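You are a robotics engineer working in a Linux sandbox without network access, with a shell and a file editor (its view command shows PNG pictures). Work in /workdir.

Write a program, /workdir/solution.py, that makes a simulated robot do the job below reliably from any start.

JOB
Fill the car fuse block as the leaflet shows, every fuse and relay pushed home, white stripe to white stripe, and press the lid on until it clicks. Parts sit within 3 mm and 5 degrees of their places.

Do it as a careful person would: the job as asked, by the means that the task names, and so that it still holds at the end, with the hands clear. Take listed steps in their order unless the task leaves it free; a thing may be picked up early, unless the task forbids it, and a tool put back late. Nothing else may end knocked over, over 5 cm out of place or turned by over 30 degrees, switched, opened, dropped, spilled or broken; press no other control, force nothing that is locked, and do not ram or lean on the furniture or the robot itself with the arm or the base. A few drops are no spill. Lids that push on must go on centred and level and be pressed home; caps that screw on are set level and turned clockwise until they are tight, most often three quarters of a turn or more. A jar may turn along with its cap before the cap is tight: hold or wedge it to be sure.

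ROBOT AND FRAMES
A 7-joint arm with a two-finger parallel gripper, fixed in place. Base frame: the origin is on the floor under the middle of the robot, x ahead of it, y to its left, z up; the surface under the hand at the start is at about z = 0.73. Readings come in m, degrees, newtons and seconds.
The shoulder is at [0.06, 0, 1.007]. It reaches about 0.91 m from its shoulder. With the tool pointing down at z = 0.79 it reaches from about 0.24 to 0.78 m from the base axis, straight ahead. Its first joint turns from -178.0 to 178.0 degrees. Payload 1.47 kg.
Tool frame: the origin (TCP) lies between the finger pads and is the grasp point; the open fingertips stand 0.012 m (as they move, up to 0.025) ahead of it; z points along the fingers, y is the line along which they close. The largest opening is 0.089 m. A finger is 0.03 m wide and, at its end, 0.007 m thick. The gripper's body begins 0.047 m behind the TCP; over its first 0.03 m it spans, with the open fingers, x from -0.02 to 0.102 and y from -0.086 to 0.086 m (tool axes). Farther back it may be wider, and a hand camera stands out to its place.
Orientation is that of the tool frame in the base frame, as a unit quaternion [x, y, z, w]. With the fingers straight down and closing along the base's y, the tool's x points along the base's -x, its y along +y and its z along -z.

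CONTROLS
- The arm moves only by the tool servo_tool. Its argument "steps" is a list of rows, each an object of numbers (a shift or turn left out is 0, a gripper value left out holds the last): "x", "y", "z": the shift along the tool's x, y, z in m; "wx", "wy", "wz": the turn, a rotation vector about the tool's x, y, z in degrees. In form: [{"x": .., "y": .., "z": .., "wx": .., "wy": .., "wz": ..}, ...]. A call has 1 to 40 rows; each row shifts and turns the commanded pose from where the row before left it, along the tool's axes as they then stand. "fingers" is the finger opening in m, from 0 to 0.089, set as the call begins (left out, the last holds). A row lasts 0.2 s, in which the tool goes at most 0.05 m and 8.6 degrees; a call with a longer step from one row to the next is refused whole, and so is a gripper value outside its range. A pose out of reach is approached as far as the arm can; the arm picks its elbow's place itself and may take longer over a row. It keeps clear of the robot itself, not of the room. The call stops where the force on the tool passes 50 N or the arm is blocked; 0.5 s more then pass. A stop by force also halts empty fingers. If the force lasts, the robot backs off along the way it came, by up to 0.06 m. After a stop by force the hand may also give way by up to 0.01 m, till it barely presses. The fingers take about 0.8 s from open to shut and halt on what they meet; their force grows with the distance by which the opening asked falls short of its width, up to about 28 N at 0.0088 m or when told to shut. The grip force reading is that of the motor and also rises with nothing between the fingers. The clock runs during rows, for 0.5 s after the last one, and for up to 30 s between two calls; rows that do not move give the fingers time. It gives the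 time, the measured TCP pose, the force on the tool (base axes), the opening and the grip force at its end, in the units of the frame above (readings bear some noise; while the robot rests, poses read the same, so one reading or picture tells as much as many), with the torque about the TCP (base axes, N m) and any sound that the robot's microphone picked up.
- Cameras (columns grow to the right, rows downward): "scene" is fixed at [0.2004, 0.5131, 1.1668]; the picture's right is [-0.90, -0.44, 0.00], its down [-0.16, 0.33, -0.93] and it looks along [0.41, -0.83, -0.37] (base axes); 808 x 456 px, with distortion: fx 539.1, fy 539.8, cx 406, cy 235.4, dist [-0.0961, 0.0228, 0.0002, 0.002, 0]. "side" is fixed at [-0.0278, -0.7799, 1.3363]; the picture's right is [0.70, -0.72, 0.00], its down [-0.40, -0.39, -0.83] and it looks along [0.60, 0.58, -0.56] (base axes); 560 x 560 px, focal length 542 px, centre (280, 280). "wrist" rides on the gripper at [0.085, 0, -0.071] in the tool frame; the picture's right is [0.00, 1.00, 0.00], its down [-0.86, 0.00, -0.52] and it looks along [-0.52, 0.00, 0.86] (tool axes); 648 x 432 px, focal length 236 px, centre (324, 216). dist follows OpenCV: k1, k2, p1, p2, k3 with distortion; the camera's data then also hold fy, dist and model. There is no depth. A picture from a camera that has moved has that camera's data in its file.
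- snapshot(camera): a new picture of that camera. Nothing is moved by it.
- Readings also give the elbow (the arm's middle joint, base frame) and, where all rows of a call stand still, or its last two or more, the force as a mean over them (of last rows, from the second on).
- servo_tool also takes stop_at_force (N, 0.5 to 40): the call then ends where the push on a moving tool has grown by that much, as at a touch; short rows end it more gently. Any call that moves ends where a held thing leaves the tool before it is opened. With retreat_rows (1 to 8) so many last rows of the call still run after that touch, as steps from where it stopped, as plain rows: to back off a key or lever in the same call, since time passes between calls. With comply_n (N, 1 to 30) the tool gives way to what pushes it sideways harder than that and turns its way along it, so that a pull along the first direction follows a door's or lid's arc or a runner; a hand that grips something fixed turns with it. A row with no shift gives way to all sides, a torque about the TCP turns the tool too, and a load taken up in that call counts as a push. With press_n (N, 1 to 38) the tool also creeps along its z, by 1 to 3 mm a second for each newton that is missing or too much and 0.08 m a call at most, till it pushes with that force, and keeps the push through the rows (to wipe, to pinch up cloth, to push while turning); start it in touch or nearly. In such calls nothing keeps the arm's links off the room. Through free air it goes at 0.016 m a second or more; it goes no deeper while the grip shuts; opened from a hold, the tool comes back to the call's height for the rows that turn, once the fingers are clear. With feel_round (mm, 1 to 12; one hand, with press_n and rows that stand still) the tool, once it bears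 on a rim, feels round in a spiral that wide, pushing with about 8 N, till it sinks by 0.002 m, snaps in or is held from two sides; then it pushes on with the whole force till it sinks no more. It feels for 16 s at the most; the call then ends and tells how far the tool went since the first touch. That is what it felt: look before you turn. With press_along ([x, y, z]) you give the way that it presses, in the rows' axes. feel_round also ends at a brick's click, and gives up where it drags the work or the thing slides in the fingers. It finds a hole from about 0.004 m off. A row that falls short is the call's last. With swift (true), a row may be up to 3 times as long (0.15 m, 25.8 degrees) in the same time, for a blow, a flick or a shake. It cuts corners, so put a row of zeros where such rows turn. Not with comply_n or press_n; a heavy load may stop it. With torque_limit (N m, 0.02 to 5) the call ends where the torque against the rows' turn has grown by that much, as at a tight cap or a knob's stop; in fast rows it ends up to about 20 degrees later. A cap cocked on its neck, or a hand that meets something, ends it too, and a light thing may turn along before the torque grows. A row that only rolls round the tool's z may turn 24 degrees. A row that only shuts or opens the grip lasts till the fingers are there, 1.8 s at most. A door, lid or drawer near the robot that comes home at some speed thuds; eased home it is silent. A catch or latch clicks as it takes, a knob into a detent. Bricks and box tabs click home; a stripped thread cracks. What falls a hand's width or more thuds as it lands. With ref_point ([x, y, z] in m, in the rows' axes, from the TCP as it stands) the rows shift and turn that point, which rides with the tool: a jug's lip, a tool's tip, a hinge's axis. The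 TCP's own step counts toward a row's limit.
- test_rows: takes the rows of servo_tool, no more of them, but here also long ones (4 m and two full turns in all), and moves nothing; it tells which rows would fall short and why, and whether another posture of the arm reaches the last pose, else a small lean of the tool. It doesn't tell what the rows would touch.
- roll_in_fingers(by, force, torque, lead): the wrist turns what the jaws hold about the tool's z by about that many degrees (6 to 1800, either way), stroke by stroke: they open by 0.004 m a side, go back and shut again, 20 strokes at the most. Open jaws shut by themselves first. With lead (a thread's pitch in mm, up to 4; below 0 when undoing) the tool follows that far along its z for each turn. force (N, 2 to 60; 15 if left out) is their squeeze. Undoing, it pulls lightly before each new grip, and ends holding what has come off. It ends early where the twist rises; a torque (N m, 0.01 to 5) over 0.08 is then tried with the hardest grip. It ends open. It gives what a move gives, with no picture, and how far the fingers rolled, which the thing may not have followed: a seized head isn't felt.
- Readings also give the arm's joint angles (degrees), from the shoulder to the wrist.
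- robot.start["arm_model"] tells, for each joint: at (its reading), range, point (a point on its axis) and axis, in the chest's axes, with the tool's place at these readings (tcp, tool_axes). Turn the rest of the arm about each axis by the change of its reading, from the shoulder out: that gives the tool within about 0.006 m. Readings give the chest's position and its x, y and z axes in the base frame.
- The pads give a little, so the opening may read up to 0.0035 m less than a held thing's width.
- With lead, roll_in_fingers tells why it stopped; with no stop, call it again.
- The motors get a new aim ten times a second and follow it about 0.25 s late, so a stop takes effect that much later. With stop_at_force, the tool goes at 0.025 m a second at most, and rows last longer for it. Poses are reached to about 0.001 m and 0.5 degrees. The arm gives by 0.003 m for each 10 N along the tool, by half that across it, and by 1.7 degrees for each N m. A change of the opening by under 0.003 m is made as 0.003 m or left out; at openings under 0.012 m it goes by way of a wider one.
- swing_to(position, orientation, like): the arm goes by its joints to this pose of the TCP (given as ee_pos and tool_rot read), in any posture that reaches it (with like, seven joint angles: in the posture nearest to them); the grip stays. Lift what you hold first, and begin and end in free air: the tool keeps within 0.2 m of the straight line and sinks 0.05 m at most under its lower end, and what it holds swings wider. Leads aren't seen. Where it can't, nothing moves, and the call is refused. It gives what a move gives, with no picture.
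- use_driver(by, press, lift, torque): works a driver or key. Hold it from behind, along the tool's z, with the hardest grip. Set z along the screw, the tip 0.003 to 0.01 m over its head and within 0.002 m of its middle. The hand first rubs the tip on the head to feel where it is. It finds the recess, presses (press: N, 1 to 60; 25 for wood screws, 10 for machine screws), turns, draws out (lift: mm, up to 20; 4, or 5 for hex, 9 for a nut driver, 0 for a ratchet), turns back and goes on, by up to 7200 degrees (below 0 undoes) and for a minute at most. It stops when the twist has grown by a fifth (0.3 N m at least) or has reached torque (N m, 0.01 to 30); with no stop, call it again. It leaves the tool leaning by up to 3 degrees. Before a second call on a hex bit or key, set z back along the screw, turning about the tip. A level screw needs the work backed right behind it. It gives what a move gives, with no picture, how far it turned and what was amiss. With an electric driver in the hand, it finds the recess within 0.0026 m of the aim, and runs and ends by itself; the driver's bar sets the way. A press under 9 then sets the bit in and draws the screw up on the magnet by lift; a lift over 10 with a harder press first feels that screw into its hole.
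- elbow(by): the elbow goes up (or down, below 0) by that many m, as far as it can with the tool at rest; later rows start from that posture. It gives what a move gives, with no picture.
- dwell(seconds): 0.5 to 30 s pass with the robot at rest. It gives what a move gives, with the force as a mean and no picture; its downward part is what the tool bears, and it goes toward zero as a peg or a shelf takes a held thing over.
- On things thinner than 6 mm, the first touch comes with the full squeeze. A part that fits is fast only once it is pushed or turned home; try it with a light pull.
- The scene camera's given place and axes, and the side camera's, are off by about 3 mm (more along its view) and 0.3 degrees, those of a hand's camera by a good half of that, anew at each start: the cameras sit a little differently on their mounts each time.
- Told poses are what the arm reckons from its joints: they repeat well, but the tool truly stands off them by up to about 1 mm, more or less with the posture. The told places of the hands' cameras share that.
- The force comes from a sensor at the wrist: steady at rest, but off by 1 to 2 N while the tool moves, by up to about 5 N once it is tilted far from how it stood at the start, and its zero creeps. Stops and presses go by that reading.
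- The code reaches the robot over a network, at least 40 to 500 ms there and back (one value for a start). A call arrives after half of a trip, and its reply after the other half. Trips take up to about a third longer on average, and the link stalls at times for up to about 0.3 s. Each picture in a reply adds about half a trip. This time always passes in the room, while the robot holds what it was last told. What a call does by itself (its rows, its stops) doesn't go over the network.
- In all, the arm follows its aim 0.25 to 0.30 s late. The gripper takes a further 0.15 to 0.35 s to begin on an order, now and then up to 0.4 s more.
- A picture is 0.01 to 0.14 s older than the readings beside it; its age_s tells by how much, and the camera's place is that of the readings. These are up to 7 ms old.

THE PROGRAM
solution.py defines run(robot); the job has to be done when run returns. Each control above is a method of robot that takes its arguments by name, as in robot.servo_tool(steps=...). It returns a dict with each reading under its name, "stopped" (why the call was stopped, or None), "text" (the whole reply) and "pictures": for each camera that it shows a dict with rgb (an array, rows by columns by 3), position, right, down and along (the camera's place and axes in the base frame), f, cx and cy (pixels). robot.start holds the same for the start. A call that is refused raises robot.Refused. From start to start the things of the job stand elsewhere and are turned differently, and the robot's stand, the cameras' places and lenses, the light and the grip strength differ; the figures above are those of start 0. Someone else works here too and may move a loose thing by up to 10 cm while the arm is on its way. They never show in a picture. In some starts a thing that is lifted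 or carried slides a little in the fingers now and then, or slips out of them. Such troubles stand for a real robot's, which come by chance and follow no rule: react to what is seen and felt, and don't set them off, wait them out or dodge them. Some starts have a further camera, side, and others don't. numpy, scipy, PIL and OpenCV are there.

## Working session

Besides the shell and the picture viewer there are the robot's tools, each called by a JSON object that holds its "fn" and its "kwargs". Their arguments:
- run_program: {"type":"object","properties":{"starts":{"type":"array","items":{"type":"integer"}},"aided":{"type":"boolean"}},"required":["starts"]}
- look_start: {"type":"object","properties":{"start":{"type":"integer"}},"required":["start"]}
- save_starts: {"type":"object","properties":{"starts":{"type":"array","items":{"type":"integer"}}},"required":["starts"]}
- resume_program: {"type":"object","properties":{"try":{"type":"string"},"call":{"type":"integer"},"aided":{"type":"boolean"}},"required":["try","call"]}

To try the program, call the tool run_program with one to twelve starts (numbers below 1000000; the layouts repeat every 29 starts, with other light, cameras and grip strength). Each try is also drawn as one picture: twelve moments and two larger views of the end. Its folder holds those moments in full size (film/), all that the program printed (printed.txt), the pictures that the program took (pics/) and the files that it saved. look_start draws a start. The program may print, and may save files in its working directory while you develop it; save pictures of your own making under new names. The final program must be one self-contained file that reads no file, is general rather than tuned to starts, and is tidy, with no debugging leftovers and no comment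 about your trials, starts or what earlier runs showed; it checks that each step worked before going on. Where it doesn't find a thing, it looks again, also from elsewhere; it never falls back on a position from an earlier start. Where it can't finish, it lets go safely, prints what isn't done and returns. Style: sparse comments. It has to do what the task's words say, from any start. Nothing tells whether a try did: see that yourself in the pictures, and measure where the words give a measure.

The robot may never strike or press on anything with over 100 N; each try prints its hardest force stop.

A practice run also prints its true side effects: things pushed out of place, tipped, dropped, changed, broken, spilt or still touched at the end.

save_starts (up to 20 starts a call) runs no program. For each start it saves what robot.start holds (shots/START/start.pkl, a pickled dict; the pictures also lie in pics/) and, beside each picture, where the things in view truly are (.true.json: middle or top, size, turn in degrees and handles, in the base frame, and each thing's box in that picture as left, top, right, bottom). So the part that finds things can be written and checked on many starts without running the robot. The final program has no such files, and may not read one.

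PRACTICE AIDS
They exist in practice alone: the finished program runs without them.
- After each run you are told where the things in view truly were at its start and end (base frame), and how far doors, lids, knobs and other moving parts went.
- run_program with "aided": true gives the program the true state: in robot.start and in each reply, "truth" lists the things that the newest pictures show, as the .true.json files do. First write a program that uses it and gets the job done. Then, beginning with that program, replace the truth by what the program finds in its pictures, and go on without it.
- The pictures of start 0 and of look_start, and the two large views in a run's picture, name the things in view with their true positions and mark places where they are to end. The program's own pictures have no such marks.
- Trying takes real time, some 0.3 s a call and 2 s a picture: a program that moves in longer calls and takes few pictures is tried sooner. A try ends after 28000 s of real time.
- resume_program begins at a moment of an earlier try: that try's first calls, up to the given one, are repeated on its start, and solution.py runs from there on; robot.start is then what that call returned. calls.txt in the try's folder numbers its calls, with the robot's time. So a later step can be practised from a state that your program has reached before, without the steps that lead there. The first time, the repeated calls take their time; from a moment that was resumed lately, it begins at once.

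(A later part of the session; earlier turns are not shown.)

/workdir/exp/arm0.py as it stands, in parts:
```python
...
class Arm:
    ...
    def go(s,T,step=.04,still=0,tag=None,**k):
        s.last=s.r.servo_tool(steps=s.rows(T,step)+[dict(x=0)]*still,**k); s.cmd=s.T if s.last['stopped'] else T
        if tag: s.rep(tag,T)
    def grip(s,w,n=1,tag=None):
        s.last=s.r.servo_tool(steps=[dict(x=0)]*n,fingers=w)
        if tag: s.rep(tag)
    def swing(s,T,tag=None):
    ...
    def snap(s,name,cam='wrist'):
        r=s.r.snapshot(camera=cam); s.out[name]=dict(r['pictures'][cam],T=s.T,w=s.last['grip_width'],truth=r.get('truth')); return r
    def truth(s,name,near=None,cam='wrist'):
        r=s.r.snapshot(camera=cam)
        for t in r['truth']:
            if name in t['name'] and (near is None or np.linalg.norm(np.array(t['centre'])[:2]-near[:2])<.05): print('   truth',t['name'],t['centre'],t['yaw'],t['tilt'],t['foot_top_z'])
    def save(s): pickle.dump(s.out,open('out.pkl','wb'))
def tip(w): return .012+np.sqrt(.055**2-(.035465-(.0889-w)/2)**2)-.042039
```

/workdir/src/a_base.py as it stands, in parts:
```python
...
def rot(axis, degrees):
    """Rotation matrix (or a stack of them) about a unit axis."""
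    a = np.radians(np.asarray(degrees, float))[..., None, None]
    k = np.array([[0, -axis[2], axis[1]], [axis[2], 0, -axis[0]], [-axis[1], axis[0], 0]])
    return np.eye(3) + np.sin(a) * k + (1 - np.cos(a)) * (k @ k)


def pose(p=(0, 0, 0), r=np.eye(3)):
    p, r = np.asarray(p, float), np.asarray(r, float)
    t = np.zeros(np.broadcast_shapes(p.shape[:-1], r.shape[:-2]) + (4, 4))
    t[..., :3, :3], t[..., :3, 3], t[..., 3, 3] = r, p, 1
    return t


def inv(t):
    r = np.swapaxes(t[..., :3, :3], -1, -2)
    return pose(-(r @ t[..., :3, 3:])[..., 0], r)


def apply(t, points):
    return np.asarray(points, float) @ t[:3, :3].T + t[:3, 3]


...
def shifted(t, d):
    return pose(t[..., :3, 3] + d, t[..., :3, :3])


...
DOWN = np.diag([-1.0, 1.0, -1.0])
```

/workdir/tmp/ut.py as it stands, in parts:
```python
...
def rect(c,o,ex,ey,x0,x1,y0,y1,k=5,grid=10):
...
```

{"fn": "run_program", "kwargs": {"starts": [5,9,10,11,12,13,16,18,20,21,22,23], "aided": true}}

```text
start 5: the program ran to its end; ended at 41 s after 24 calls; force stops 0; side effects: none; picture: runs/008_start5/film.png
truly, at the start (base frame, m): car fuse block middle [0.68, 0.199, 0.75], turned -118.0 degrees; green maxi fuse middle [0.506, 0.349, 0.743], turned -135.0 degrees; red maxi fuse middle [0.483, 0.264, 0.734], turned 123.0 degrees; yellow maxi fuse middle [0.491, 0.493, 0.734], turned 124.0 degrees; orange maxi fuse middle [0.531, 0.393, 0.743], turned -148.0 degrees; yellow maxi fuse middle [0.594, 0.413, 0.743], turned -50.0 degrees; orange maxi fuse middle [0.662, 0.376, 0.734], turned -33.0 degrees; blue maxi fuse middle [0.437, 0.492, 0.734], turned -5.0 degrees; green maxi fuse middle [0.558, 0.45, 0.743], turned 48.0 degrees; grey cube relay middle [0.53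, 0.527, 0.744], turned 19.0 degrees; black cube relay middle [0.546, 0.307, 0.753], turned -62.0 degrees; black cube relay middle [0.382, 0.404, 0.744], turned 24.0 degrees; purple cube relay middle [0.444, 0.31, 0.744], turned -156.0 degrees; fuse block lid middle [0.889, 0.031, 0.758], turned -100.0 degrees; fuse and relay board middle [0.537, 0.392, 0.742], turned -45.0 degrees
truly, at the end (base frame, m): car fuse block middle [0.68, 0.199, 0.75], turned -118.0 degrees; green maxi fuse middle [0.506, 0.349, 0.743], turned -135.0 degrees; red maxi fuse middle [0.483, 0.264, 0.734], turned 123.0 degrees; yellow maxi fuse middle [0.491, 0.493, 0.734], turned 124.0 degrees; orange maxi fuse middle [0.531, 0.393, 0.743], turned -148.0 degrees; yellow maxi fuse middle [0.594, 0.413, 0.743], turned -50.0 degrees; orange maxi fuse middle [0.662, 0.376, 0.734], turned -33.0 degrees; blue maxi fuse middle [0.437, 0.492, 0.734], turned -5.0 degrees; green maxi fuse middle [0.558, 0.45, 0.743], turned 48.0 degrees; grey cube relay middle [0.53, 0.527, 0.744], turned 19.0 degrees; black cube relay middle [0.546, 0.307, 0.753], turned -62.0 degrees; black cube relay middle [0.382, 0.404, 0.744], turned 24.0 degrees; purple cube relay middle [0.444, 0.31, 0.744], turned -156.0 degrees; fuse block lid middle [0.889, 0.031, 0.758], turned -100.0 degrees

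start 9: the program ran to its end; ended at 35 s after 24 calls; force stops 0; side effects: none; picture: runs/008_start9/film.png
truly, at the start (base frame, m): car fuse block middle [0.507, -0.292, 0.75], turned 1.0 degrees; green maxi fuse middle [0.662, 0.026, 0.743], turned 108.0 degrees; red maxi fuse middle [0.743, 0.035, 0.734], turned 39.0 degrees; yellow maxi fuse middle [0.495, 0.094, 0.738], turned -97.0 degrees; orange maxi fuse middle [0.605, 0.015, 0.743], turned -175.0 degrees; yellow maxi fuse middle [0.668, -0.064, 0.743], turned -13.0 degrees; orange maxi fuse middle [0.735, -0.095, 0.734], turned -45.0 degrees; blue maxi fuse middle [0.588, -0.122, 0.734], turned -144.0 degrees; green maxi fuse middle [0.549, 0.029, 0.75], turned 90.0 degrees; grey cube relay middle [0.554, 0.129, 0.744], turned 43.0 degrees; black cube relay middle [0.649, 0.119, 0.744], turned -34.0 degrees; black cube relay middle [0.713, 0.11, 0.744], turned -9.0 degrees; purple cube relay middle [0.489, -0.02, 0.746], turned 178.0 degrees; fuse block lid middle [0.609, -0.519, 0.758], turned 63.0 degrees
truly, at the end (base frame, m): car fuse block middle [0.507, -0.292, 0.75], turned 1.0 degrees; green maxi fuse middle [0.662, 0.026, 0.743], turned 108.0 degrees; red maxi fuse middle [0.743, 0.035, 0.734], turned 39.0 degrees; yellow maxi fuse middle [0.495, 0.094, 0.738], turned -97.0 degrees; orange maxi fuse middle [0.605, 0.015, 0.743], turned -175.0 degrees; yellow maxi fuse middle [0.668, -0.064, 0.743], turned -13.0 degrees; orange maxi fuse middle [0.735, -0.095, 0.734], turned -45.0 degrees; blue maxi fuse middle [0.588, -0.122, 0.734], turned -144.0 degrees; green maxi fuse middle [0.549, 0.029, 0.75], turned 90.0 degrees; grey cube relay middle [0.554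, 0.129, 0.744], turned 43.0 degrees; black cube relay middle [0.649, 0.119, 0.744], turned -34.0 degrees; black cube relay middle [0.713, 0.11, 0.744], turned -9.0 degrees; purple cube relay middle [0.489, -0.02, 0.746], turned 178.0 degrees; fuse block lid middle [0.609, -0.519, 0.758], turned 63.0 degrees

start 10: the program ran to its end; ended at 37 s after 24 calls; force stops 0; side effects: none; picture: runs/008_start10/film.png
truly, at the start (base frame, m): car fuse block middle [0.524, -0.217, 0.75], turned 80.0 degrees; green maxi fuse middle [0.706, 0.07, 0.758], turned -150.0 degrees; red maxi fuse middle [0.728, 0.012, 0.737], turned 105.0 degrees; yellow maxi fuse middle [0.607, -0.058, 0.743], turned -11.0 degrees; orange maxi fuse middle [0.645, 0.035, 0.751], turned -1.0 degrees; yellow maxi fuse middle [0.716, -0.071, 0.742], turned 90.0 degrees; orange maxi fuse middle [0.489, -0.055, 0.738], turned -65.0 degrees; blue maxi fuse middle [0.47, 0.024, 0.734], turned 63.0 degrees; green maxi fuse middle [0.663, -0.05, 0.743], turned 168.0 degrees; grey cube relay middle [0.729, -0.117, 0.744], turned -89.0 degrees; black cube relay middle [0.704, 0.129, 0.744], turned 29.0 degrees; black cube relay middle [0.585, 0.12, 0.744], turned -170.0 degrees; purple cube relay middle [0.645, 0.124, 0.744], turned 99.0 degrees; fuse block lid middle [0.576, -0.513, 0.758], turned 53.0 degrees; fuse and relay board middle [0.607, -0.002, 0.742], turned -90.0 degrees
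truly, at the end (base frame, m): car fuse block middle [0.524, -0.217, 0.75], turned 80.0 degrees; green maxi fuse middle [0.706, 0.07, 0.758], turned -150.0 degrees; red maxi fuse middle [0.728, 0.012, 0.737], turned 105.0 degrees; yellow maxi fuse middle [0.607, -0.058, 0.743], turned -11.0 degrees; orange maxi fuse middle [0.645, 0.035, 0.751], turned -1.0 degrees; yellow maxi fuse middle [0.716, -0.071, 0.742], turned 90.0 degrees; orange maxi fuse middle [0.489, -0.055, 0.738], turned -65.0 degrees; blue maxi fuse middle [0.47, 0.024, 0.734], turned 63.0 degrees; green maxi fuse middle [0.663, -0.05, 0.743], turned 168.0 degrees; grey cube relay middle [0.729, -0.117, 0.744], turned -89.0 degrees; black cube relay middle [0.704, 0.129, 0.744], turned 29.0 degrees; black cube relay middle [0.585, 0.12, 0.744], turned -170.0 degrees; purple cube relay middle [0.645, 0.124, 0.744], turned 99.0 degrees; fuse block lid middle [0.576, -0.513, 0.758], turned 53.0 degrees

start 11: the program ran to its end; ended at 45 s after 24 calls; force stops 0; side effects: none; picture: runs/008_start11/film.png
truly, at the start (base frame, m): car fuse block middle [0.666, -0.207, 0.75], turned 178.0 degrees; green maxi fuse middle [0.636, -0.056, 0.734], turned 90.0 degrees; red maxi fuse middle [0.549, -0.059, 0.734], turned 93.0 degrees; yellow maxi fuse middle [0.665, 0.151, 0.734], turned 178.0 degrees; orange maxi fuse middle [0.487, 0.12, 0.738], turned 180.0 degrees; yellow maxi fuse middle [0.406, 0.082, 0.734], turned -8.0 degrees; orange maxi fuse middle [0.686, -0.054, 0.734], turned 70.0 degrees; blue maxi fuse middle [0.529, 0.111, 0.758], turned 61.0 degrees; green maxi fuse middle [0.72, -0.002, 0.738], turned 87.0 degrees; grey cube relay middle [0.484,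 0.064, 0.748], turned 164.0 degrees; black cube relay middle [0.57, 0.173, 0.744], turned 149.0 degrees; black cube relay middle [0.691, 0.11, 0.761], turned 90.0 degrees; purple cube relay middle [0.579, 0.11, 0.761], turned 0.0 degrees; fuse block lid middle [0.504, -0.428, 0.758], turned 165.0 degrees
truly, at the end (base frame, m): car fuse block middle [0.666, -0.207, 0.75], turned 178.0 degrees; green maxi fuse middle [0.636, -0.056, 0.734], turned 90.0 degrees; red maxi fuse middle [0.549, -0.059, 0.734], turned 93.0 degrees; yellow maxi fuse middle [0.665, 0.151, 0.734], turned 178.0 degrees; orange maxi fuse middle [0.487, 0.12, 0.738], turned 180.0 degrees; yellow maxi fuse middle [0.406, 0.082, 0.734], turned -8.0 degrees; orange maxi fuse middle [0.686, -0.054, 0.734], turned 70.0 degrees; blue maxi fuse middle [0.529, 0.111, 0.758], turned 61.0 degrees; green maxi fuse middle [0.72, -0.002, 0.738], turned 87.0 degrees; grey cube relay middle [0.484, 0.064, 0.748], turned 164.0 degrees; black cube relay middle [0.57, 0.173, 0.744], turned 149.0 degrees; black cube relay middle [0.691, 0.11, 0.761], turned 90.0 degrees; purple cube relay middle [0.579, 0.11, 0.761], turned 0.0 degrees; fuse block lid middle [0.504, -0.428, 0.758], turned 165.0 degrees

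start 12: the program ran to its end; ended at 34 s after 24 calls; force stops 0; side effects: none; picture: runs/008_start12/film.png
truly, at the start (base frame, m): car fuse block middle [0.557, -0.223, 0.75], turned 24.0 degrees; green maxi fuse middle [0.547, -0.077, 0.742], turned -9.0 degrees; red maxi fuse middle [0.483, 0.037, 0.738], turned 13.0 degrees; yellow maxi fuse middle [0.667, 0.012, 0.743], turned -15.0 degrees; orange maxi fuse middle [0.55, 0.014, 0.743], turned -159.0 degrees; yellow maxi fuse middle [0.5, 0.115, 0.734], turned 165.0 degrees; orange maxi fuse middle [0.577, 0.096, 0.739], turned 100.0 degrees; blue maxi fuse middle [0.717, -0.102, 0.734], turned -56.0 degrees; green maxi fuse middle [0.615, 0.027, 0.749], turned -91.0 degrees; grey cube relay middle [0.634, 0.129, 0.744], turned 87.0 degrees; black cube relay middle [0.664, -0.056, 0.753], turned 58.0 degrees; black cube relay middle [0.726, 0.084, 0.746], turned 6.0 degrees; purple cube relay middle [0.591, 0.128, 0.744], turned 117.0 degrees; fuse block lid middle [0.549, -0.467, 0.758], turned 136.0 degrees; fuse and relay board middle [0.607, -0.002, 0.742], turned -90.0 degrees
truly, at the end (base frame, m): car fuse block middle [0.557, -0.223, 0.75], turned 24.0 degrees; green maxi fuse middle [0.547, -0.077, 0.742], turned -9.0 degrees; red maxi fuse middle [0.483, 0.037, 0.738], turned 13.0 degrees; yellow maxi fuse middle [0.667, 0.012, 0.743], turned -15.0 degrees; orange maxi fuse middle [0.55, 0.014, 0.743], turned -159.0 degrees; yellow maxi fuse middle [0.5, 0.115, 0.734], turned 165.0 degrees; orange maxi fuse middle [0.577, 0.096, 0.739], turned 100.0 degrees; blue maxi fuse middle [0.717, -0.102, 0.734], turned -56.0 degrees; green maxi fuse middle [0.615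, 0.027, 0.749], turned -91.0 degrees; grey cube relay middle [0.634, 0.129, 0.744], turned 87.0 degrees; black cube relay middle [0.664, -0.056, 0.753], turned 58.0 degrees; black cube relay middle [0.726, 0.084, 0.746], turned 6.0 degrees; purple cube relay middle [0.591, 0.128, 0.744], turned 117.0 degrees; fuse block lid middle [0.549, -0.467, 0.758], turned 136.0 degrees

start 13: the program ran to its end; ended at 41 s after 24 calls; force stops 0; side effects: none; picture: runs/008_start13/film.png
truly, at the start (base frame, m): car fuse block middle [0.521, -0.24, 0.75], turned -64.0 degrees; green maxi fuse middle [0.466, 0.06, 0.734], turned 87.0 degrees; red maxi fuse middle [0.748, 0.033, 0.734], turned 14.0 degrees; yellow maxi fuse middle [0.552, 0.022, 0.743], turned 83.0 degrees; orange maxi fuse middle [0.606, -0.067, 0.743], turned -8.0 degrees; yellow maxi fuse middle [0.737, -0.056, 0.734], turned -175.0 degrees; orange maxi fuse middle [0.486, -0.087, 0.739], turned -160.0 degrees; blue maxi fuse middle [0.671, 0.098, 0.737], turned -167.0 degrees; green maxi fuse middle [0.611, 0.105, 0.734], turned -154.0 degrees; grey cube relay middle [0.724, 0.114, 0.744], turned -38.0 degrees; black cube relay middle [0.56, -0.102, 0.748], turned -90.0 degrees; black cube relay middle [0.552, 0.116, 0.744], turned 97.0 degrees; purple cube relay middle [0.482, -0.018, 0.748], turned -149.0 degrees; fuse block lid middle [0.596, -0.499, 0.758], turned 138.0 degrees; fuse and relay board middle [0.607, -0.002, 0.742], turned -90.0 degrees
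truly, at the end (base frame, m): car fuse block middle [0.521, -0.24, 0.75], turned -64.0 degrees; green maxi fuse middle [0.466, 0.06, 0.734], turned 87.0 degrees; red maxi fuse middle [0.748, 0.033, 0.734], turned 14.0 degrees; yellow maxi fuse middle [0.552, 0.022, 0.743], turned 83.0 degrees; orange maxi fuse middle [0.606, -0.067, 0.743], turned -8.0 degrees; yellow maxi fuse middle [0.737, -0.056, 0.734], turned -175.0 degrees; orange maxi fuse middle [0.486, -0.087, 0.739], turned -160.0 degrees; blue maxi fuse middle [0.671, 0.098, 0.737], turned -167.0 degrees; green maxi fuse middle [0.611, 0.105, 0.734], turned -154.0 degrees; grey cube relay middle [0.724, 0.114, 0.744], turned -38.0 degrees; black cube relay middle [0.56, -0.102, 0.748], turned -90.0 degrees; black cube relay middle [0.552, 0.116, 0.744], turned 97.0 degrees; purple cube relay middle [0.482, -0.018, 0.748], turned -149.0 degrees; fuse block lid middle [0.596, -0.499, 0.758], turned 138.0 degrees; fuse block leaflet middle [0.891, -0.335, 0.863], turned -103.0 degrees

start 16: the program ran to its end; ended at 36 s after 24 calls; force stops 0; side effects: none; picture: runs/008_start16/film.png
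truly, at the start (base frame, m): car fuse block middle [0.556, 0.195, 0.75], turned -119.0 degrees; green maxi fuse middle [0.514, 0.34, 0.743], turned 37.0 degrees; red maxi fuse middle [0.453, 0.545, 0.734], turned -166.0 degrees; yellow maxi fuse middle [0.373, 0.363, 0.734], turned 141.0 degrees; orange maxi fuse middle [0.641, 0.463, 0.734], turned 66.0 degrees; yellow maxi fuse middle [0.424, 0.506, 0.734], turned -141.0 degrees; orange maxi fuse middle [0.63, 0.404, 0.738], turned -94.0 degrees; blue maxi fuse middle [0.493, 0.291, 0.741], turned 50.0 degrees; green maxi fuse middle [0.49, 0.639, 0.734], turned -60.0 degrees; grey cube relay middle [0.559, 0.546, 0.744], turned 0.0 degrees; black cube relay middle [0.534, 0.395, 0.753], turned 106.0 degrees; black cube relay middle [0.613, 0.501, 0.744], turned 141.0 degrees; purple cube relay middle [0.346, 0.439, 0.744], turned -180.0 degrees; fuse block lid middle [0.831, 0.142, 0.758], turned -38.0 degrees; fuse and relay board middle [0.501, 0.428, 0.742], turned -45.0 degrees
truly, at the end (base frame, m): car fuse block middle [0.556, 0.195, 0.75], turned -119.0 degrees; green maxi fuse middle [0.514, 0.34, 0.743], turned 37.0 degrees; red maxi fuse middle [0.453, 0.545, 0.734], turned -166.0 degrees; yellow maxi fuse middle [0.373, 0.363, 0.734], turned 141.0 degrees; orange maxi fuse middle [0.641, 0.463, 0.734], turned 66.0 degrees; yellow maxi fuse middle [0.424, 0.506, 0.734], turned -141.0 degrees; orange maxi fuse middle [0.63, 0.404, 0.738], turned -94.0 degrees; blue maxi fuse middle [0.493, 0.291, 0.741], turned 50.0 degrees; green maxi fuse middle [0.49, 0.639, 0.734], turned -60.0 degrees; grey cube relay middle [0.559, 0.546, 0.744], turned 0.0 degrees; black cube relay middle [0.534, 0.395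, 0.753], turned 106.0 degrees; black cube relay middle [0.613, 0.501, 0.744], turned 141.0 degrees; purple cube relay middle [0.346, 0.439, 0.744], turned -180.0 degrees; fuse block lid middle [0.831, 0.142, 0.758], turned -38.0 degrees; fuse block leaflet middle [0.887, 0.442, 0.863], turned -48.0 degrees

start 18: the program ran to its end; ended at 32 s after 24 calls; force stops 0; side effects: none; picture: runs/008_start18/film.png
truly, at the start (base frame, m): car fuse block middle [0.328, 0.518, 0.75], turned 134.0 degrees; green maxi fuse middle [0.215, 0.734, 0.734], turned 73.0 degrees; red maxi fuse middle [-0.025, 0.67, 0.734], turned 177.0 degrees; yellow maxi fuse middle [0.088, 0.661, 0.747], turned -124.0 degrees; orange maxi fuse middle [0.177, 0.555, 0.742], turned 100.0 degrees; yellow maxi fuse middle [0.184, 0.484, 0.738], turned 125.0 degrees; orange maxi fuse middle [0.001, 0.572, 0.734], turned 177.0 degrees; blue maxi fuse middle [0.191, 0.611, 0.741], turned 136.0 degrees; green maxi fuse middle [0.083, 0.477, 0.734], turned 106.0 degrees; grey cube relay middle [0.146, 0.735, 0.744], turned 177.0 degrees; black cube relay middle [0.04, 0.523, 0.761], turned -90.0 degrees; black cube relay middle [-0.021, 0.622, 0.744], turned -101.0 degrees; purple cube relay middle [0.04, 0.579, 0.761], turned 90.0 degrees; fuse block lid middle [0.54, 0.492, 0.758], turned -92.0 degrees; fuse and relay board middle [0.102, 0.607, 0.742], turned 0.0 degrees
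truly, at the end (base frame, m): car fuse block middle [0.328, 0.518, 0.75], turned 134.0 degrees; green maxi fuse middle [0.215, 0.734, 0.734], turned 73.0 degrees; red maxi fuse middle [-0.025, 0.67, 0.734], turned 177.0 degrees; yellow maxi fuse middle [0.088, 0.661, 0.747], turned -124.0 degrees; orange maxi fuse middle [0.177, 0.555, 0.742], turned 100.0 degrees; yellow maxi fuse middle [0.184, 0.484, 0.738], turned 125.0 degrees; orange maxi fuse middle [0.001, 0.572, 0.734], turned 177.0 degrees; blue maxi fuse middle [0.191, 0.611, 0.741], turned 136.0 degrees; green maxi fuse middle [0.083, 0.477, 0.734], turned 106.0 degrees; grey cube relay middle [0.146, 0.735, 0.744], turned 177.0 degrees; black cube relay middle [0.04, 0.523, 0.761], turned -90.0 degrees; black cube relay middle [-0.021, 0.622, 0.744], turned -101.0 degrees; purple cube relay middle [0.04, 0.579, 0.761], turned 90.0 degrees; fuse block lid middle [0.54, 0.492, 0.758], turned -92.0 degrees

start 20: the program ran to its end; ended at 34 s after 24 calls; force stops 0; side effects: none; picture: runs/008_start20/film.png
truly, at the start (base frame, m): car fuse block middle [0.495, -0.222, 0.75], turned 169.0 degrees; green maxi fuse middle [0.647, 0.117, 0.734], turned -114.0 degrees; red maxi fuse middle [0.622, -0.011, 0.759], turned -180.0 degrees; yellow maxi fuse middle [0.606, 0.104, 0.734], turned -143.0 degrees; orange maxi fuse middle [0.603, -0.075, 0.743], turned 178.0 degrees; yellow maxi fuse middle [0.634, 0.03, 0.751], turned -180.0 degrees; orange maxi fuse middle [0.732, -0.013, 0.734], turned -178.0 degrees; blue maxi fuse middle [0.508, 0.119, 0.734], turned -77.0 degrees; green maxi fuse middle [0.549, -0.033, 0.743], turned 154.0 degrees; grey cube relay middle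 [0.698, 0.108, 0.744], turned -109.0 degrees; black cube relay middle [0.487, 0.011, 0.749], turned 160.0 degrees; black cube relay middle [0.691, 0.06, 0.761], turned 90.0 degrees; purple cube relay middle [0.564, 0.03, 0.761], turned 3.0 degrees; fuse block lid middle [0.621, -0.433, 0.758], turned 20.0 degrees; fuse and relay board middle [0.607, -0.002, 0.742], turned -90.0 degrees
truly, at the end (base frame, m): car fuse block middle [0.495, -0.222, 0.75], turned 169.0 degrees; green maxi fuse middle [0.647, 0.117, 0.734], turned -114.0 degrees; red maxi fuse middle [0.622, -0.011, 0.759], turned -180.0 degrees; yellow maxi fuse middle [0.606, 0.104, 0.734], turned -143.0 degrees; orange maxi fuse middle [0.603, -0.075, 0.743], turned 178.0 degrees; yellow maxi fuse middle [0.634, 0.03, 0.751], turned -180.0 degrees; orange maxi fuse middle [0.732, -0.013, 0.734], turned -178.0 degrees; blue maxi fuse middle [0.508, 0.119, 0.734], turned -77.0 degrees; green maxi fuse middle [0.549, -0.033, 0.743], turned 154.0 degrees; grey cube relay middle [0.698, 0.108, 0.744], turned -109.0 degrees; black cube relay middle [0.487, 0.011, 0.749], turned 160.0 degrees; black cube relay middle [0.691, 0.06, 0.761], turned 90.0 degrees; purple cube relay middle [0.564, 0.03, 0.761], turned 3.0 degrees; fuse block lid middle [0.621, -0.433, 0.758], turned 20.0 degrees; fuse block leaflet middle [0.915, -0.258, 0.863], turned -96.0 degrees

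start 21: the program ran to its end; ended at 33 s after 24 calls; force stops 0; side effects: none; picture: runs/008_start21/film.png
truly, at the start (base frame, m): car fuse block middle [0.301, 0.582, 0.75], turned 73.0 degrees; green maxi fuse middle [-0.008, 0.74, 0.758], turned 125.0 degrees; red maxi fuse middle [0.063, 0.715, 0.743], turned 1.0 degrees; yellow maxi fuse middle [0.035, 0.662, 0.743], turned -77.0 degrees; orange maxi fuse middle [0.028, 0.537, 0.738], turned -126.0 degrees; yellow maxi fuse middle [0.034, 0.601, 0.743], turned -98.0 degrees; orange maxi fuse middle [0.086, 0.656, 0.743], turned -102.0 degrees; blue maxi fuse middle [-0.066, 0.542, 0.734], turned -158.0 degrees; green maxi fuse middle [0.162, 0.525, 0.734], turned -115.0 degrees; grey cube relay middle [0.08, 0.538, 0.75], turned -90.0 degrees; black cube relay middle [-0.055, 0.73, 0.744], turned 97.0 degrees; black cube relay middle [0.165, 0.78, 0.744], turned -104.0 degrees; purple cube relay middle [0.149, 0.67, 0.75], turned 0.0 degrees; fuse block lid middle [0.506, 0.703, 0.758], turned -67.0 degrees; fuse and relay board middle [0.052, 0.657, 0.742], turned 0.0 degrees
truly, at the end (base frame, m): car fuse block middle [0.301, 0.582, 0.75], turned 73.0 degrees; green maxi fuse middle [-0.008, 0.74, 0.758], turned 125.0 degrees; red maxi fuse middle [0.063, 0.715, 0.743], turned 1.0 degrees; yellow maxi fuse middle [0.035, 0.662, 0.743], turned -77.0 degrees; orange maxi fuse middle [0.028, 0.537, 0.738], turned -126.0 degrees; yellow maxi fuse middle [0.034, 0.601, 0.743], turned -98.0 degrees; orange maxi fuse middle [0.086, 0.656, 0.743], turned -102.0 degrees; blue maxi fuse middle [-0.066, 0.542, 0.734], turned -158.0 degrees; green maxi fuse middle [0.162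, 0.525, 0.734], turned -115.0 degrees; grey cube relay middle [0.08, 0.538, 0.75], turned -90.0 degrees; black cube relay middle [-0.055, 0.73, 0.744], turned 97.0 degrees; black cube relay middle [0.165, 0.78, 0.744], turned -104.0 degrees; purple cube relay middle [0.149, 0.67, 0.75], turned 0.0 degrees; fuse block lid middle [0.506, 0.703, 0.758], turned -67.0 degrees; fuse block leaflet middle [0.387, 0.987, 0.863], turned -1.0 degrees

start 22: the program ran to its end; ended at 38 s after 24 calls; force stops 0; side effects: none; picture: runs/008_start22/film.png
truly, at the start (base frame, m): car fuse block middle [0.556, -0.223, 0.75], turned 171.0 degrees; green maxi fuse middle [0.622, -0.106, 0.738], turned 131.0 degrees; red maxi fuse middle [0.486, -0.064, 0.738], turned -180.0 degrees; yellow maxi fuse middle [0.579, 0.13, 0.734], turned -98.0 degrees; orange maxi fuse middle [0.605, -0.006, 0.743], turned 167.0 degrees; yellow maxi fuse middle [0.492, -0.026, 0.74], turned -121.0 degrees; orange maxi fuse middle [0.746, -0.129, 0.734], turned -103.0 degrees; blue maxi fuse middle [0.725, 0.005, 0.738], turned 113.0 degrees; green maxi fuse middle [0.667, -0.011, 0.743], turned -173.0 degrees; grey cube relay middle [0.652, 0.129, 0.744], turned 158.0 degrees; black cube relay middle [0.548, -0.007, 0.753], turned 104.0 degrees; black cube relay middle [0.691, 0.06, 0.761], turned 90.0 degrees; purple cube relay middle [0.542, -0.096, 0.751], turned -90.0 degrees; fuse block lid middle [0.498, -0.464, 0.758], turned -94.0 degrees; fuse and relay board middle [0.607, -0.002, 0.742], turned -90.0 degrees
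truly, at the end (base frame, m): car fuse block middle [0.556, -0.223, 0.75], turned 171.0 degrees; green maxi fuse middle [0.622, -0.106, 0.738], turned 131.0 degrees; red maxi fuse middle [0.486, -0.064, 0.738], turned -180.0 degrees; yellow maxi fuse middle [0.579, 0.13, 0.734], turned -98.0 degrees; orange maxi fuse middle [0.605, -0.006, 0.743], turned 167.0 degrees; yellow maxi fuse middle [0.492, -0.026, 0.74], turned -121.0 degrees; orange maxi fuse middle [0.746, -0.129, 0.734], turned -103.0 degrees; blue maxi fuse middle [0.725, 0.005, 0.738], turned 113.0 degrees; green maxi fuse middle [0.667, -0.011, 0.743], turned -173.0 degrees; grey cube relay middle [0.652, 0.129, 0.744], turned 158.0 degrees; black cube relay middle [0.548, -0.007, 0.753], turned 104.0 degrees; black cube relay middle [0.691, 0.06, 0.761], turned 90.0 degrees; purple cube relay middle [0.542, -0.096, 0.751], turned -90.0 degrees; fuse block lid middle [0.498, -0.464, 0.758], turned -94.0 degrees

start 23: the program ran to its end; ended at 36 s after 24 calls; force stops 0; side effects: none; picture: runs/008_start23/film.png
truly, at the start (base frame, m): car fuse block middle [0.396, 0.535, 0.75], turned 74.0 degrees; green maxi fuse middle [0.266, 0.699, 0.734], turned 120.0 degrees; red maxi fuse middle [0.211, 0.659, 0.743], turned 89.0 degrees; yellow maxi fuse middle [0.102, 0.743, 0.734], turned 8.0 degrees; orange maxi fuse middle [0.116, 0.635, 0.751], turned -90.0 degrees; yellow maxi fuse middle [0.086, 0.475, 0.734], turned 102.0 degrees; orange maxi fuse middle [0.255, 0.633, 0.734], turned 7.0 degrees; blue maxi fuse middle [0.178, 0.66, 0.743], turned -84.0 degrees; green maxi fuse middle [0.145, 0.726, 0.739], turned 103.0 degrees; grey cube relay middle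 [0.177, 0.476, 0.746], turned -137.0 degrees; black cube relay middle [0.034, 0.455, 0.748], turned -81.0 degrees; black cube relay middle [0.025, 0.559, 0.744], turned -117.0 degrees; purple cube relay middle [0.02, 0.7, 0.744], turned 160.0 degrees; fuse block lid middle [0.65, 0.62, 0.758], turned 96.0 degrees; fuse and relay board middle [0.152, 0.607, 0.742], turned 0.0 degrees
truly, at the end (base frame, m): car fuse block middle [0.396, 0.535, 0.75], turned 74.0 degrees; green maxi fuse middle [0.266, 0.699, 0.734], turned 120.0 degrees; red maxi fuse middle [0.211, 0.659, 0.743], turned 89.0 degrees; yellow maxi fuse middle [0.102, 0.743, 0.734], turned 8.0 degrees; orange maxi fuse middle [0.116, 0.635, 0.751], turned -90.0 degrees; yellow maxi fuse middle [0.086, 0.475, 0.734], turned 102.0 degrees; orange maxi fuse middle [0.255, 0.633, 0.734], turned 7.0 degrees; blue maxi fuse middle [0.178, 0.66, 0.743], turned -84.0 degrees; green maxi fuse middle [0.145, 0.726, 0.739], turned 103.0 degrees; grey cube relay middle [0.177, 0.476, 0.746], turned -137.0 degrees; black cube relay middle [0.034, 0.455, 0.748], turned -81.0 degrees; black cube relay middle [0.025, 0.559, 0.744], turned -117.0 degrees; purple cube relay middle [0.02, 0.7, 0.744], turned 160.0 degrees; fuse block lid middle [0.65, 0.62, 0.758], turned 96.0 degrees
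```

```bash
cd /workdir; for d in runs/008_start*; do cp $d/out.pkl data/s${d##*start}.pkl; done; ls data; df -h . | tail -1
```

```text
s0.pkl
s1.pkl
s10.pkl
s11.pkl
s12.pkl
s13.pkl
s16.pkl
s18.pkl
s2.pkl
s20.pkl
s21.pkl
s22.pkl
s23.pkl
s3.pkl
s4.pkl
s5.pkl
s8.pkl
s9.pkl
/dev/vda        252G  2.2G   79G   3% /
```

```bash
cd /workdir; cat > exp/e4.py <<'E'
def run(robot):
    a=Arm(robot); c=robot.start['pictures']['scene']
    def show(tag,dist,angs,off=.02):
        for g,h in angs:
            z=c['down']; y=-c['right']; R=np.c_[np.cross(y,z),y,z]; R=Rotation.from_matrix(R).as_matrix()@rot(Z,g)@rot(Y,h)
            a.swing(pose(c['position']+dist*c['along']-off*R[:,2],R)); a.snap(f'{tag}{g}_{h}','scene')
    def lying(c,az,half,pins):
        d=rot(Z,az)[:,0]; x=np.cross(Z,-d)
        return pose(np.array(c)+d*(half-pins),np.c_[x,Z,-d])
    def tilted(P,corner,tilt,w):
        d=-P[:3,2]; z=np.sin(np.radians(tilt))*d-np.cos(np.radians(tilt))*Z; x=-np.cos(np.radians(tilt))*d-np.sin(np.radians(tilt))*Z
        R=np.c_[x,np.cross(z,x),z]
        return pose(apply(P,corner)-R@[.015,0,tip(w)],R)
    def pick(G,w,name):
        a.swing(shifted(G,[0,0,.05])); a.go(shifted(G,[0,0,.05]),fingers=w); a.snap(name+'hover'); a.go(G,.008,1,tag='down'); a.grip(0,tag='grip'); a.go(shifted(G,[0,0,.08]),.02); a.snap(name+'held'); a.truth(name,G[:3,3])
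    P=lying([.649,.073,.744],123,.0185,.012); G=tilted(P,[0,-.006,.026],30,.028); pick(G,.04,'purple'); H=inv(P)@G
    a.swing(pose([.4,.25,1.0],DOWN))
    show('relay',.15,[(90,0),(180,0),(180,-30)])
    a.swing(pose([.55,.2,.95],rot(Z,180)@DOWN))
    U=pose([.55,.25,.7425],rot(Z,90)); G=U@H
    a.swing(shifted(G,[0,0,.05]),'sw'); a.snap('r0'); a.snap('r1'); print(a.out['r0']['position']*1000,a.out['r1']['position']*1000); a.go(G,.008,2,tag='stand');a.snap('r2'); a.grip(.04,tag='open'); a.go(shifted(G,[0,0,.06])); a.snap('stood'); a.truth('purple',G[:3,3])
    P=lying([.571,.09,.7342],90,.01715,.0127); G=tilted(P,[0,-.003,.0196],30,.029); pick(G,.04,'orange'); H=inv(P@pose(r=rot(X,-3)))@G
    U=pose([.607,-.052,.754],rot(Z,-90))@pose([-.004,.028,0],rot(Z,180)); G=U@H
    a.swing(shifted(G,[0,0,.05]),'sw'); a.go(shifted(G,[0,0,.016]),.01,2); a.snap('slot'); a.go(shifted(G,[0,0,.005]),.002,2,tag='slot'); a.grip(.04,tag='open'); a.go(shifted(G,[0,0,.06])); a.snap('stood2'); a.truth('orange',G[:3,3])
    G=pose([.72,.079,.731+tip(.034)],rot(Z,-55+180)@DOWN); pick(G,.046,'yellow')
    a.go(shifted(G,[0,0,.001]),.02,2); a.grip(.05); a.go(shifted(G,[0,0,.12])); a.truth('yellow',G[:3,3])
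    G=pose([.484,-.538,.786-.010+.0247],rot(Z,-15+180)@DOWN); pick(G,.03,'lid')
    a.go(shifted(G,[0,0,.2])); a.swing(pose([.45,.15,1.0],rot(Z,180)@DOWN))
    show('lid',.26,[(180,0),(90,0)],.04)
    a.swing(pose([.45,.15,1.0],rot(Z,180)@DOWN))
    B=pose([.628,-.282,.786-.010+.0247+.04],rot(Z,-19.3+180)@DOWN)
    a.swing(shifted(B,[0,0,.05])); a.go(shifted(B,[0,0,.004]),.02,2); a.snap('lidover')
    for i in range(8): a.go(shifted(B,[0,0,-.003*i]),.002,2,tag=f'lid{-3*i}')
    a.truth('lid'); a.truth('car'); a.grip(.03); a.go(shifted(B,[0,0,.06]),.02); a.truth('lid'); a.snap('end')
    a.save()
E
cat src/a_base.py src/b_kin.py exp/arm0.py exp/e4.py > solution.py
```

```text
(no output)
```

{"fn": "run_program", "kwargs": {"starts": [0], "aided": true}}

```text
start 0: the program ran to its end; ended at 138 s after 85 calls; force stops 0; side effects: none; picture: runs/009_start0/film.png
truly, at the start (base frame, m): car fuse block middle [0.628, -0.282, 0.75], turned -19.0 degrees; green maxi fuse middle [0.739, -0.111, 0.734], turned -134.0 degrees; red maxi fuse middle [0.605, -0.126, 0.743], turned -20.0 degrees; yellow maxi fuse middle [0.579, 0.013, 0.758], turned -151.0 degrees; orange maxi fuse middle [0.491, -0.042, 0.74], turned -31.0 degrees; yellow maxi fuse middle [0.72, 0.079, 0.734], turned -55.0 degrees; orange maxi fuse middle [0.571, 0.09, 0.734], turned 0.0 degrees; blue maxi fuse middle [0.732, -0.015, 0.737], turned 65.0 degrees; green maxi fuse middle [0.499, -0.141, 0.741], turned -17.0 degrees; grey cube relay middle [0.48, -0.091, 0.748], turned 168.0 degrees; black cube relay middle [0.677, -0.165, 0.744], turned -89.0 degrees; black cube relay middle [0.508, 0.052, 0.744], turned -113.0 degrees; purple cube relay middle [0.649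, 0.073, 0.744], turned 123.0 degrees; fuse block lid middle [0.484, -0.538, 0.758], turned -15.0 degrees; fuse and relay board middle [0.607, -0.052, 0.742], turned -90.0 degrees
truly, at the end (base frame, m): car fuse block middle [0.628, -0.282, 0.75], turned -19.0 degrees; green maxi fuse middle [0.766, -0.106, 0.734], turned -180.0 degrees; red maxi fuse middle [0.673, -0.067, 0.743], turned -1.0 degrees; yellow maxi fuse middle [0.602, 0.043, 0.758], turned -140.0 degrees; orange maxi fuse middle [0.494, -0.038, 0.734], turned -28.0 degrees; yellow maxi fuse middle [0.716, 0.132, 0.734], turned -75.0 degrees; orange maxi fuse middle [0.635, 0.003, 0.756], turned 113.0 degrees; blue maxi fuse middle [0.778, 0.011, 0.734], turned 14.0 degrees; green maxi fuse middle [0.507, -0.138, 0.734], turned -27.0 degrees; grey cube relay middle [0.478, -0.091, 0.744], turned -24.0 degrees; black cube relay middle [0.677, -0.165, 0.744], turned -89.0 degrees; black cube relay middle [0.506, 0.069, 0.744], turned -88.0 degrees; purple cube relay middle [0.555, 0.25, 0.748], turned -180.0 degrees; fuse block lid middle [0.628, -0.282, 0.791], turned -19.0 degrees; fuse block leaflet middle [0.935, -0.311, 0.863], turned -92.0 degrees; fuse and relay board middle [0.647, 0.0, 0.742], turned -70.0 degrees
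496, 0.8172] err [-0.78 -0.4  -0.68] [-0.02  0.1   0.26] F [1.0, -1.1, -1.5] w 0.028 28.4  
[508.7 250.9 928.3] [508.8 250.8 928.3]
stand 36.7 [0.5272, 0.2503, 0.7678] err [ 0.12  0.3  -0.08] [-0.06  0.1   0.1 ] F [1.3, -0.9, -1.9] w 0.028 28.1  
open 38.5 [0.5273, 0.2503, 0.7679]  F [1.4, -1.0, -1.4] w 0.04 0.1  
   truth purple cube relay [0.555, 0.25, 0.748] -180.0 0 [0.73, 0.767]
down 49.1 [0.5709, 0.0751, 0.76] err [-0.1  -0.4  -0.08] [-0.    0.04 -0.16] F [1.6, -1.7, -0.5] w 0.04 0.1  
grip 50.7 [0.5708, 0.0751, 0.7602]  F [1.9, -1.5, -0.4] w 0.0291 28.1  
   truth orange maxi fuse [0.571, 0.09, 0.814] 0.0 87 [0.808, 0.819]
refused it found no way there; nothing moved
slot 60.6 [0.6114, -0.0483, 0.7866] err [ 1.25 -0.3   7.32] [ 0.3  -1.15  0.16] F [-2.1, 0.0, 11.1] w 0.0291 27.9  
open 62.5 [0.6113, -0.0484, 0.7865]  F [1.2, -0.5, -1.1] w 0.0397 0.0  
   truth orange maxi fuse [0.609, -0.04, 0.756] 95.0 180 [0.739, 0.773]
down 72.8 [0.7213, 0.0801, 0.7764] err [ 1.3   1.1  21.03] [-0.5   0.52  0.08] F [-11.7, -0.6, 29.7] w 0.0488 9.6  
grip 78.6 [0.7238, 0.0801, 0.7686]  F [-2.2, -0.4, 15.8] w 0.02 22.6  
down 96.5 [0.4842, -0.5379, 0.8005] err [ 0.2  0.1 -0.2] [ 0.1  -0.13 -0.06] F [-0.6, -0.8, 0.1] w 0.0296 0.1  
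grip 98.0 [0.4842, -0.5378, 0.8007]  F [-0.6, -0.4, 0.2] w 0.012 27.7  
   truth fuse block lid [0.483, -0.538, 0.838] -15.0 0 [0.81, 0.866]
lid0 120.8 [0.6277, -0.282, 0.8412] err [-0.3  0.   0.5] [-0.13 -0.09 -0.04] F [0.3, -0.2, -1.2] w 0.012 28.0  
lid-3 122.5 [0.628, -0.2827, 0.8405] err [ 0.  -0.7  2.8] [ 0.32 -0.17  0.07] F [-0.9, -1.0, 2.3] w 0.012 27.9  
lid-6 124.1 [0.6284, -0.2819, 0.8344] err [ 0.4  0.1 -0.3] [-0.13 -0.09 -0.04] F [0.2, -0.4, -1.5] w 0.012 28.2  
lid-9 125.7 [0.6288, -0.2821, 0.834] err [ 0.8 -0.1  2.3] [-0.38 -0.17 -0.04] F [-0.3, 0.2, 2.3] w 0.012 27.6  
lid-12 127.3 [0.6286, -0.2821, 0.8337] err [ 0.6 -0.1  5. ] [-0.4  -0.28 -0.04] F [-3.1, 1.4, 6.4] w 0.012 28.2  
lid-15 129.0 [0.6286, -0.2822, 0.8337] err [ 0.6 -0.2  8. ] [-0.4  -0.28 -0.15] F [-5.0, 2.5, 11.1] w 0.012 27.6  
lid-18 130.6 [0.6287, -0.2822, 0.8337] err [ 0.7 -0.2 11. ] [-0.28 -0.3  -0.15] F [-5.8, 3.7, 15.0] w 0.012 27.8  
lid-21 132.2 [0.6287, -0.2823, 0.8336] err [ 0.7 -0.3 13.9] [-0.28 -0.3  -0.15] F [-8.0, 4.4, 19.3] w 0.012 28.0  
   truth fuse block lid [0.629, -0.282, 0.791] -19.0 0 [0.763, 0.819]
   truth car fuse block [0.628, -0.282, 0.75] -19.0 0 [0.73, 0.77]
   truth fuse block lid [0.628, -0.282, 0.791] -19.0 0 [0.763, 0.819]
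```

```bash
cd /workdir; cat runs/009_start0/printed.txt | head -18| cut -c1-170
```

```text
down 8.0 [0.6597, 0.0572, 0.767] err [0.42 0.03 0.08] [-0.04  0.21  0.16] F [1.9, -1.1, -0.5] w 0.0397 0.0  
grip 9.4 [0.6596, 0.0572, 0.7672]  F [1.7, -1.0, -0.4] w 0.028 27.7  
   truth purple cube relay [0.649, 0.073, 0.818] -55.0 91 [0.804, 0.832]
sw 33.0 [0.5263, 0.2496, 0.8172] err [-0.78 -0.4  -0.68] [-0.02  0.1   0.26] F [1.0, -1.1, -1.5] w 0.028 28.4  
[508.7 250.9 928.3] [508.8 250.8 928.3]
stand 36.7 [0.5272, 0.2503, 0.7678] err [ 0.12  0.3  -0.08] [-0.06  0.1   0.1 ] F [1.3, -0.9, -1.9] w 0.028 28.1  
open 38.5 [0.5273, 0.2503, 0.7679]  F [1.4, -1.0, -1.4] w 0.04 0.1  
   truth purple cube relay [0.555, 0.25, 0.748] -180.0 0 [0.73, 0.767]
down 49.1 [0.5709, 0.0751, 0.76] err [-0.1  -0.4  -0.08] [-0.    0.04 -0.16] F [1.6, -1.7, -0.5] w 0.04 0.1  
grip 50.7 [0.5708, 0.0751, 0.7602]  F [1.9, -1.5, -0.4] w 0.0291 28.1  
   truth orange maxi fuse [0.571, 0.09, 0.814] 0.0 87 [0.808, 0.819]
refused it found no way there; nothing moved
slot 60.6 [0.6114, -0.0483, 0.7866] err [ 1.25 -0.3   7.32] [ 0.3  -1.15  0.16] F [-2.1, 0.0, 11.1] w 0.0291 27.9  
open 62.5 [0.6113, -0.0484, 0.7865]  F [1.2, -0.5, -1.1] w 0.0397 0.0  
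   truth orange maxi fuse [0.609, -0.04, 0.756] 95.0 180 [0.739, 0.773]
down 72.8 [0.7213, 0.0801, 0.7764] err [ 1.3   1.1  21.03] [-0.5   0.52  0.08] F [-11.7, -0.6, 29.7] w 0.0488 9.6  
grip 78.6 [0.7238, 0.0801, 0.7686]  F [-2.2, -0.4, 15.8] w 0.02 22.6  
down 96.5 [0.4842, -0.5379, 0.8005] err [ 0.2  0.1 -0.2] [ 0.1  -0.13 -0.06] F [-0.6, -0.8, 0.1] w 0.0296 0.1  
```

```bash
cd /workdir
python3 - <<'E'
import sys; sys.path.insert(0,'tmp')
from ut import *
o=pickle.load(open('runs/009_start0/out.pkl','rb'))
def v(n,ax,x0,x1,y0,y1,k,off=0,g=10):
    T=o[n]['T']; return rect(o[n],T[:3,3]+off*T[:3,1-ax],T[:3,ax],-T[:3,2],x0,x1,y0,y1,k,g)
f=lambda n:cv2.resize(o[n]['rgb'][130:330,224:424,::-1],(400,400),interpolation=cv2.INTER_CUBIC)
g=lambda n:cv2.resize(o[n]['rgb'][135:335,306:506,::-1],(400,400),interpolation=cv2.INTER_CUBIC)
r1=np.hstack([g('relay90_0'),g('relay180_0'),g('relay180_-30')])
r2=np.hstack([f('purpleheld'),f('orangeheld'),f('stood')])
r3=v('lid90_0',0,-100,100,-80,-5,6,off=-.0635)[:,:1200]
cv2.imwrite('tmp/m.png',np.vstack([r1,r2,r3]))
E
```

```text
(no output)
```

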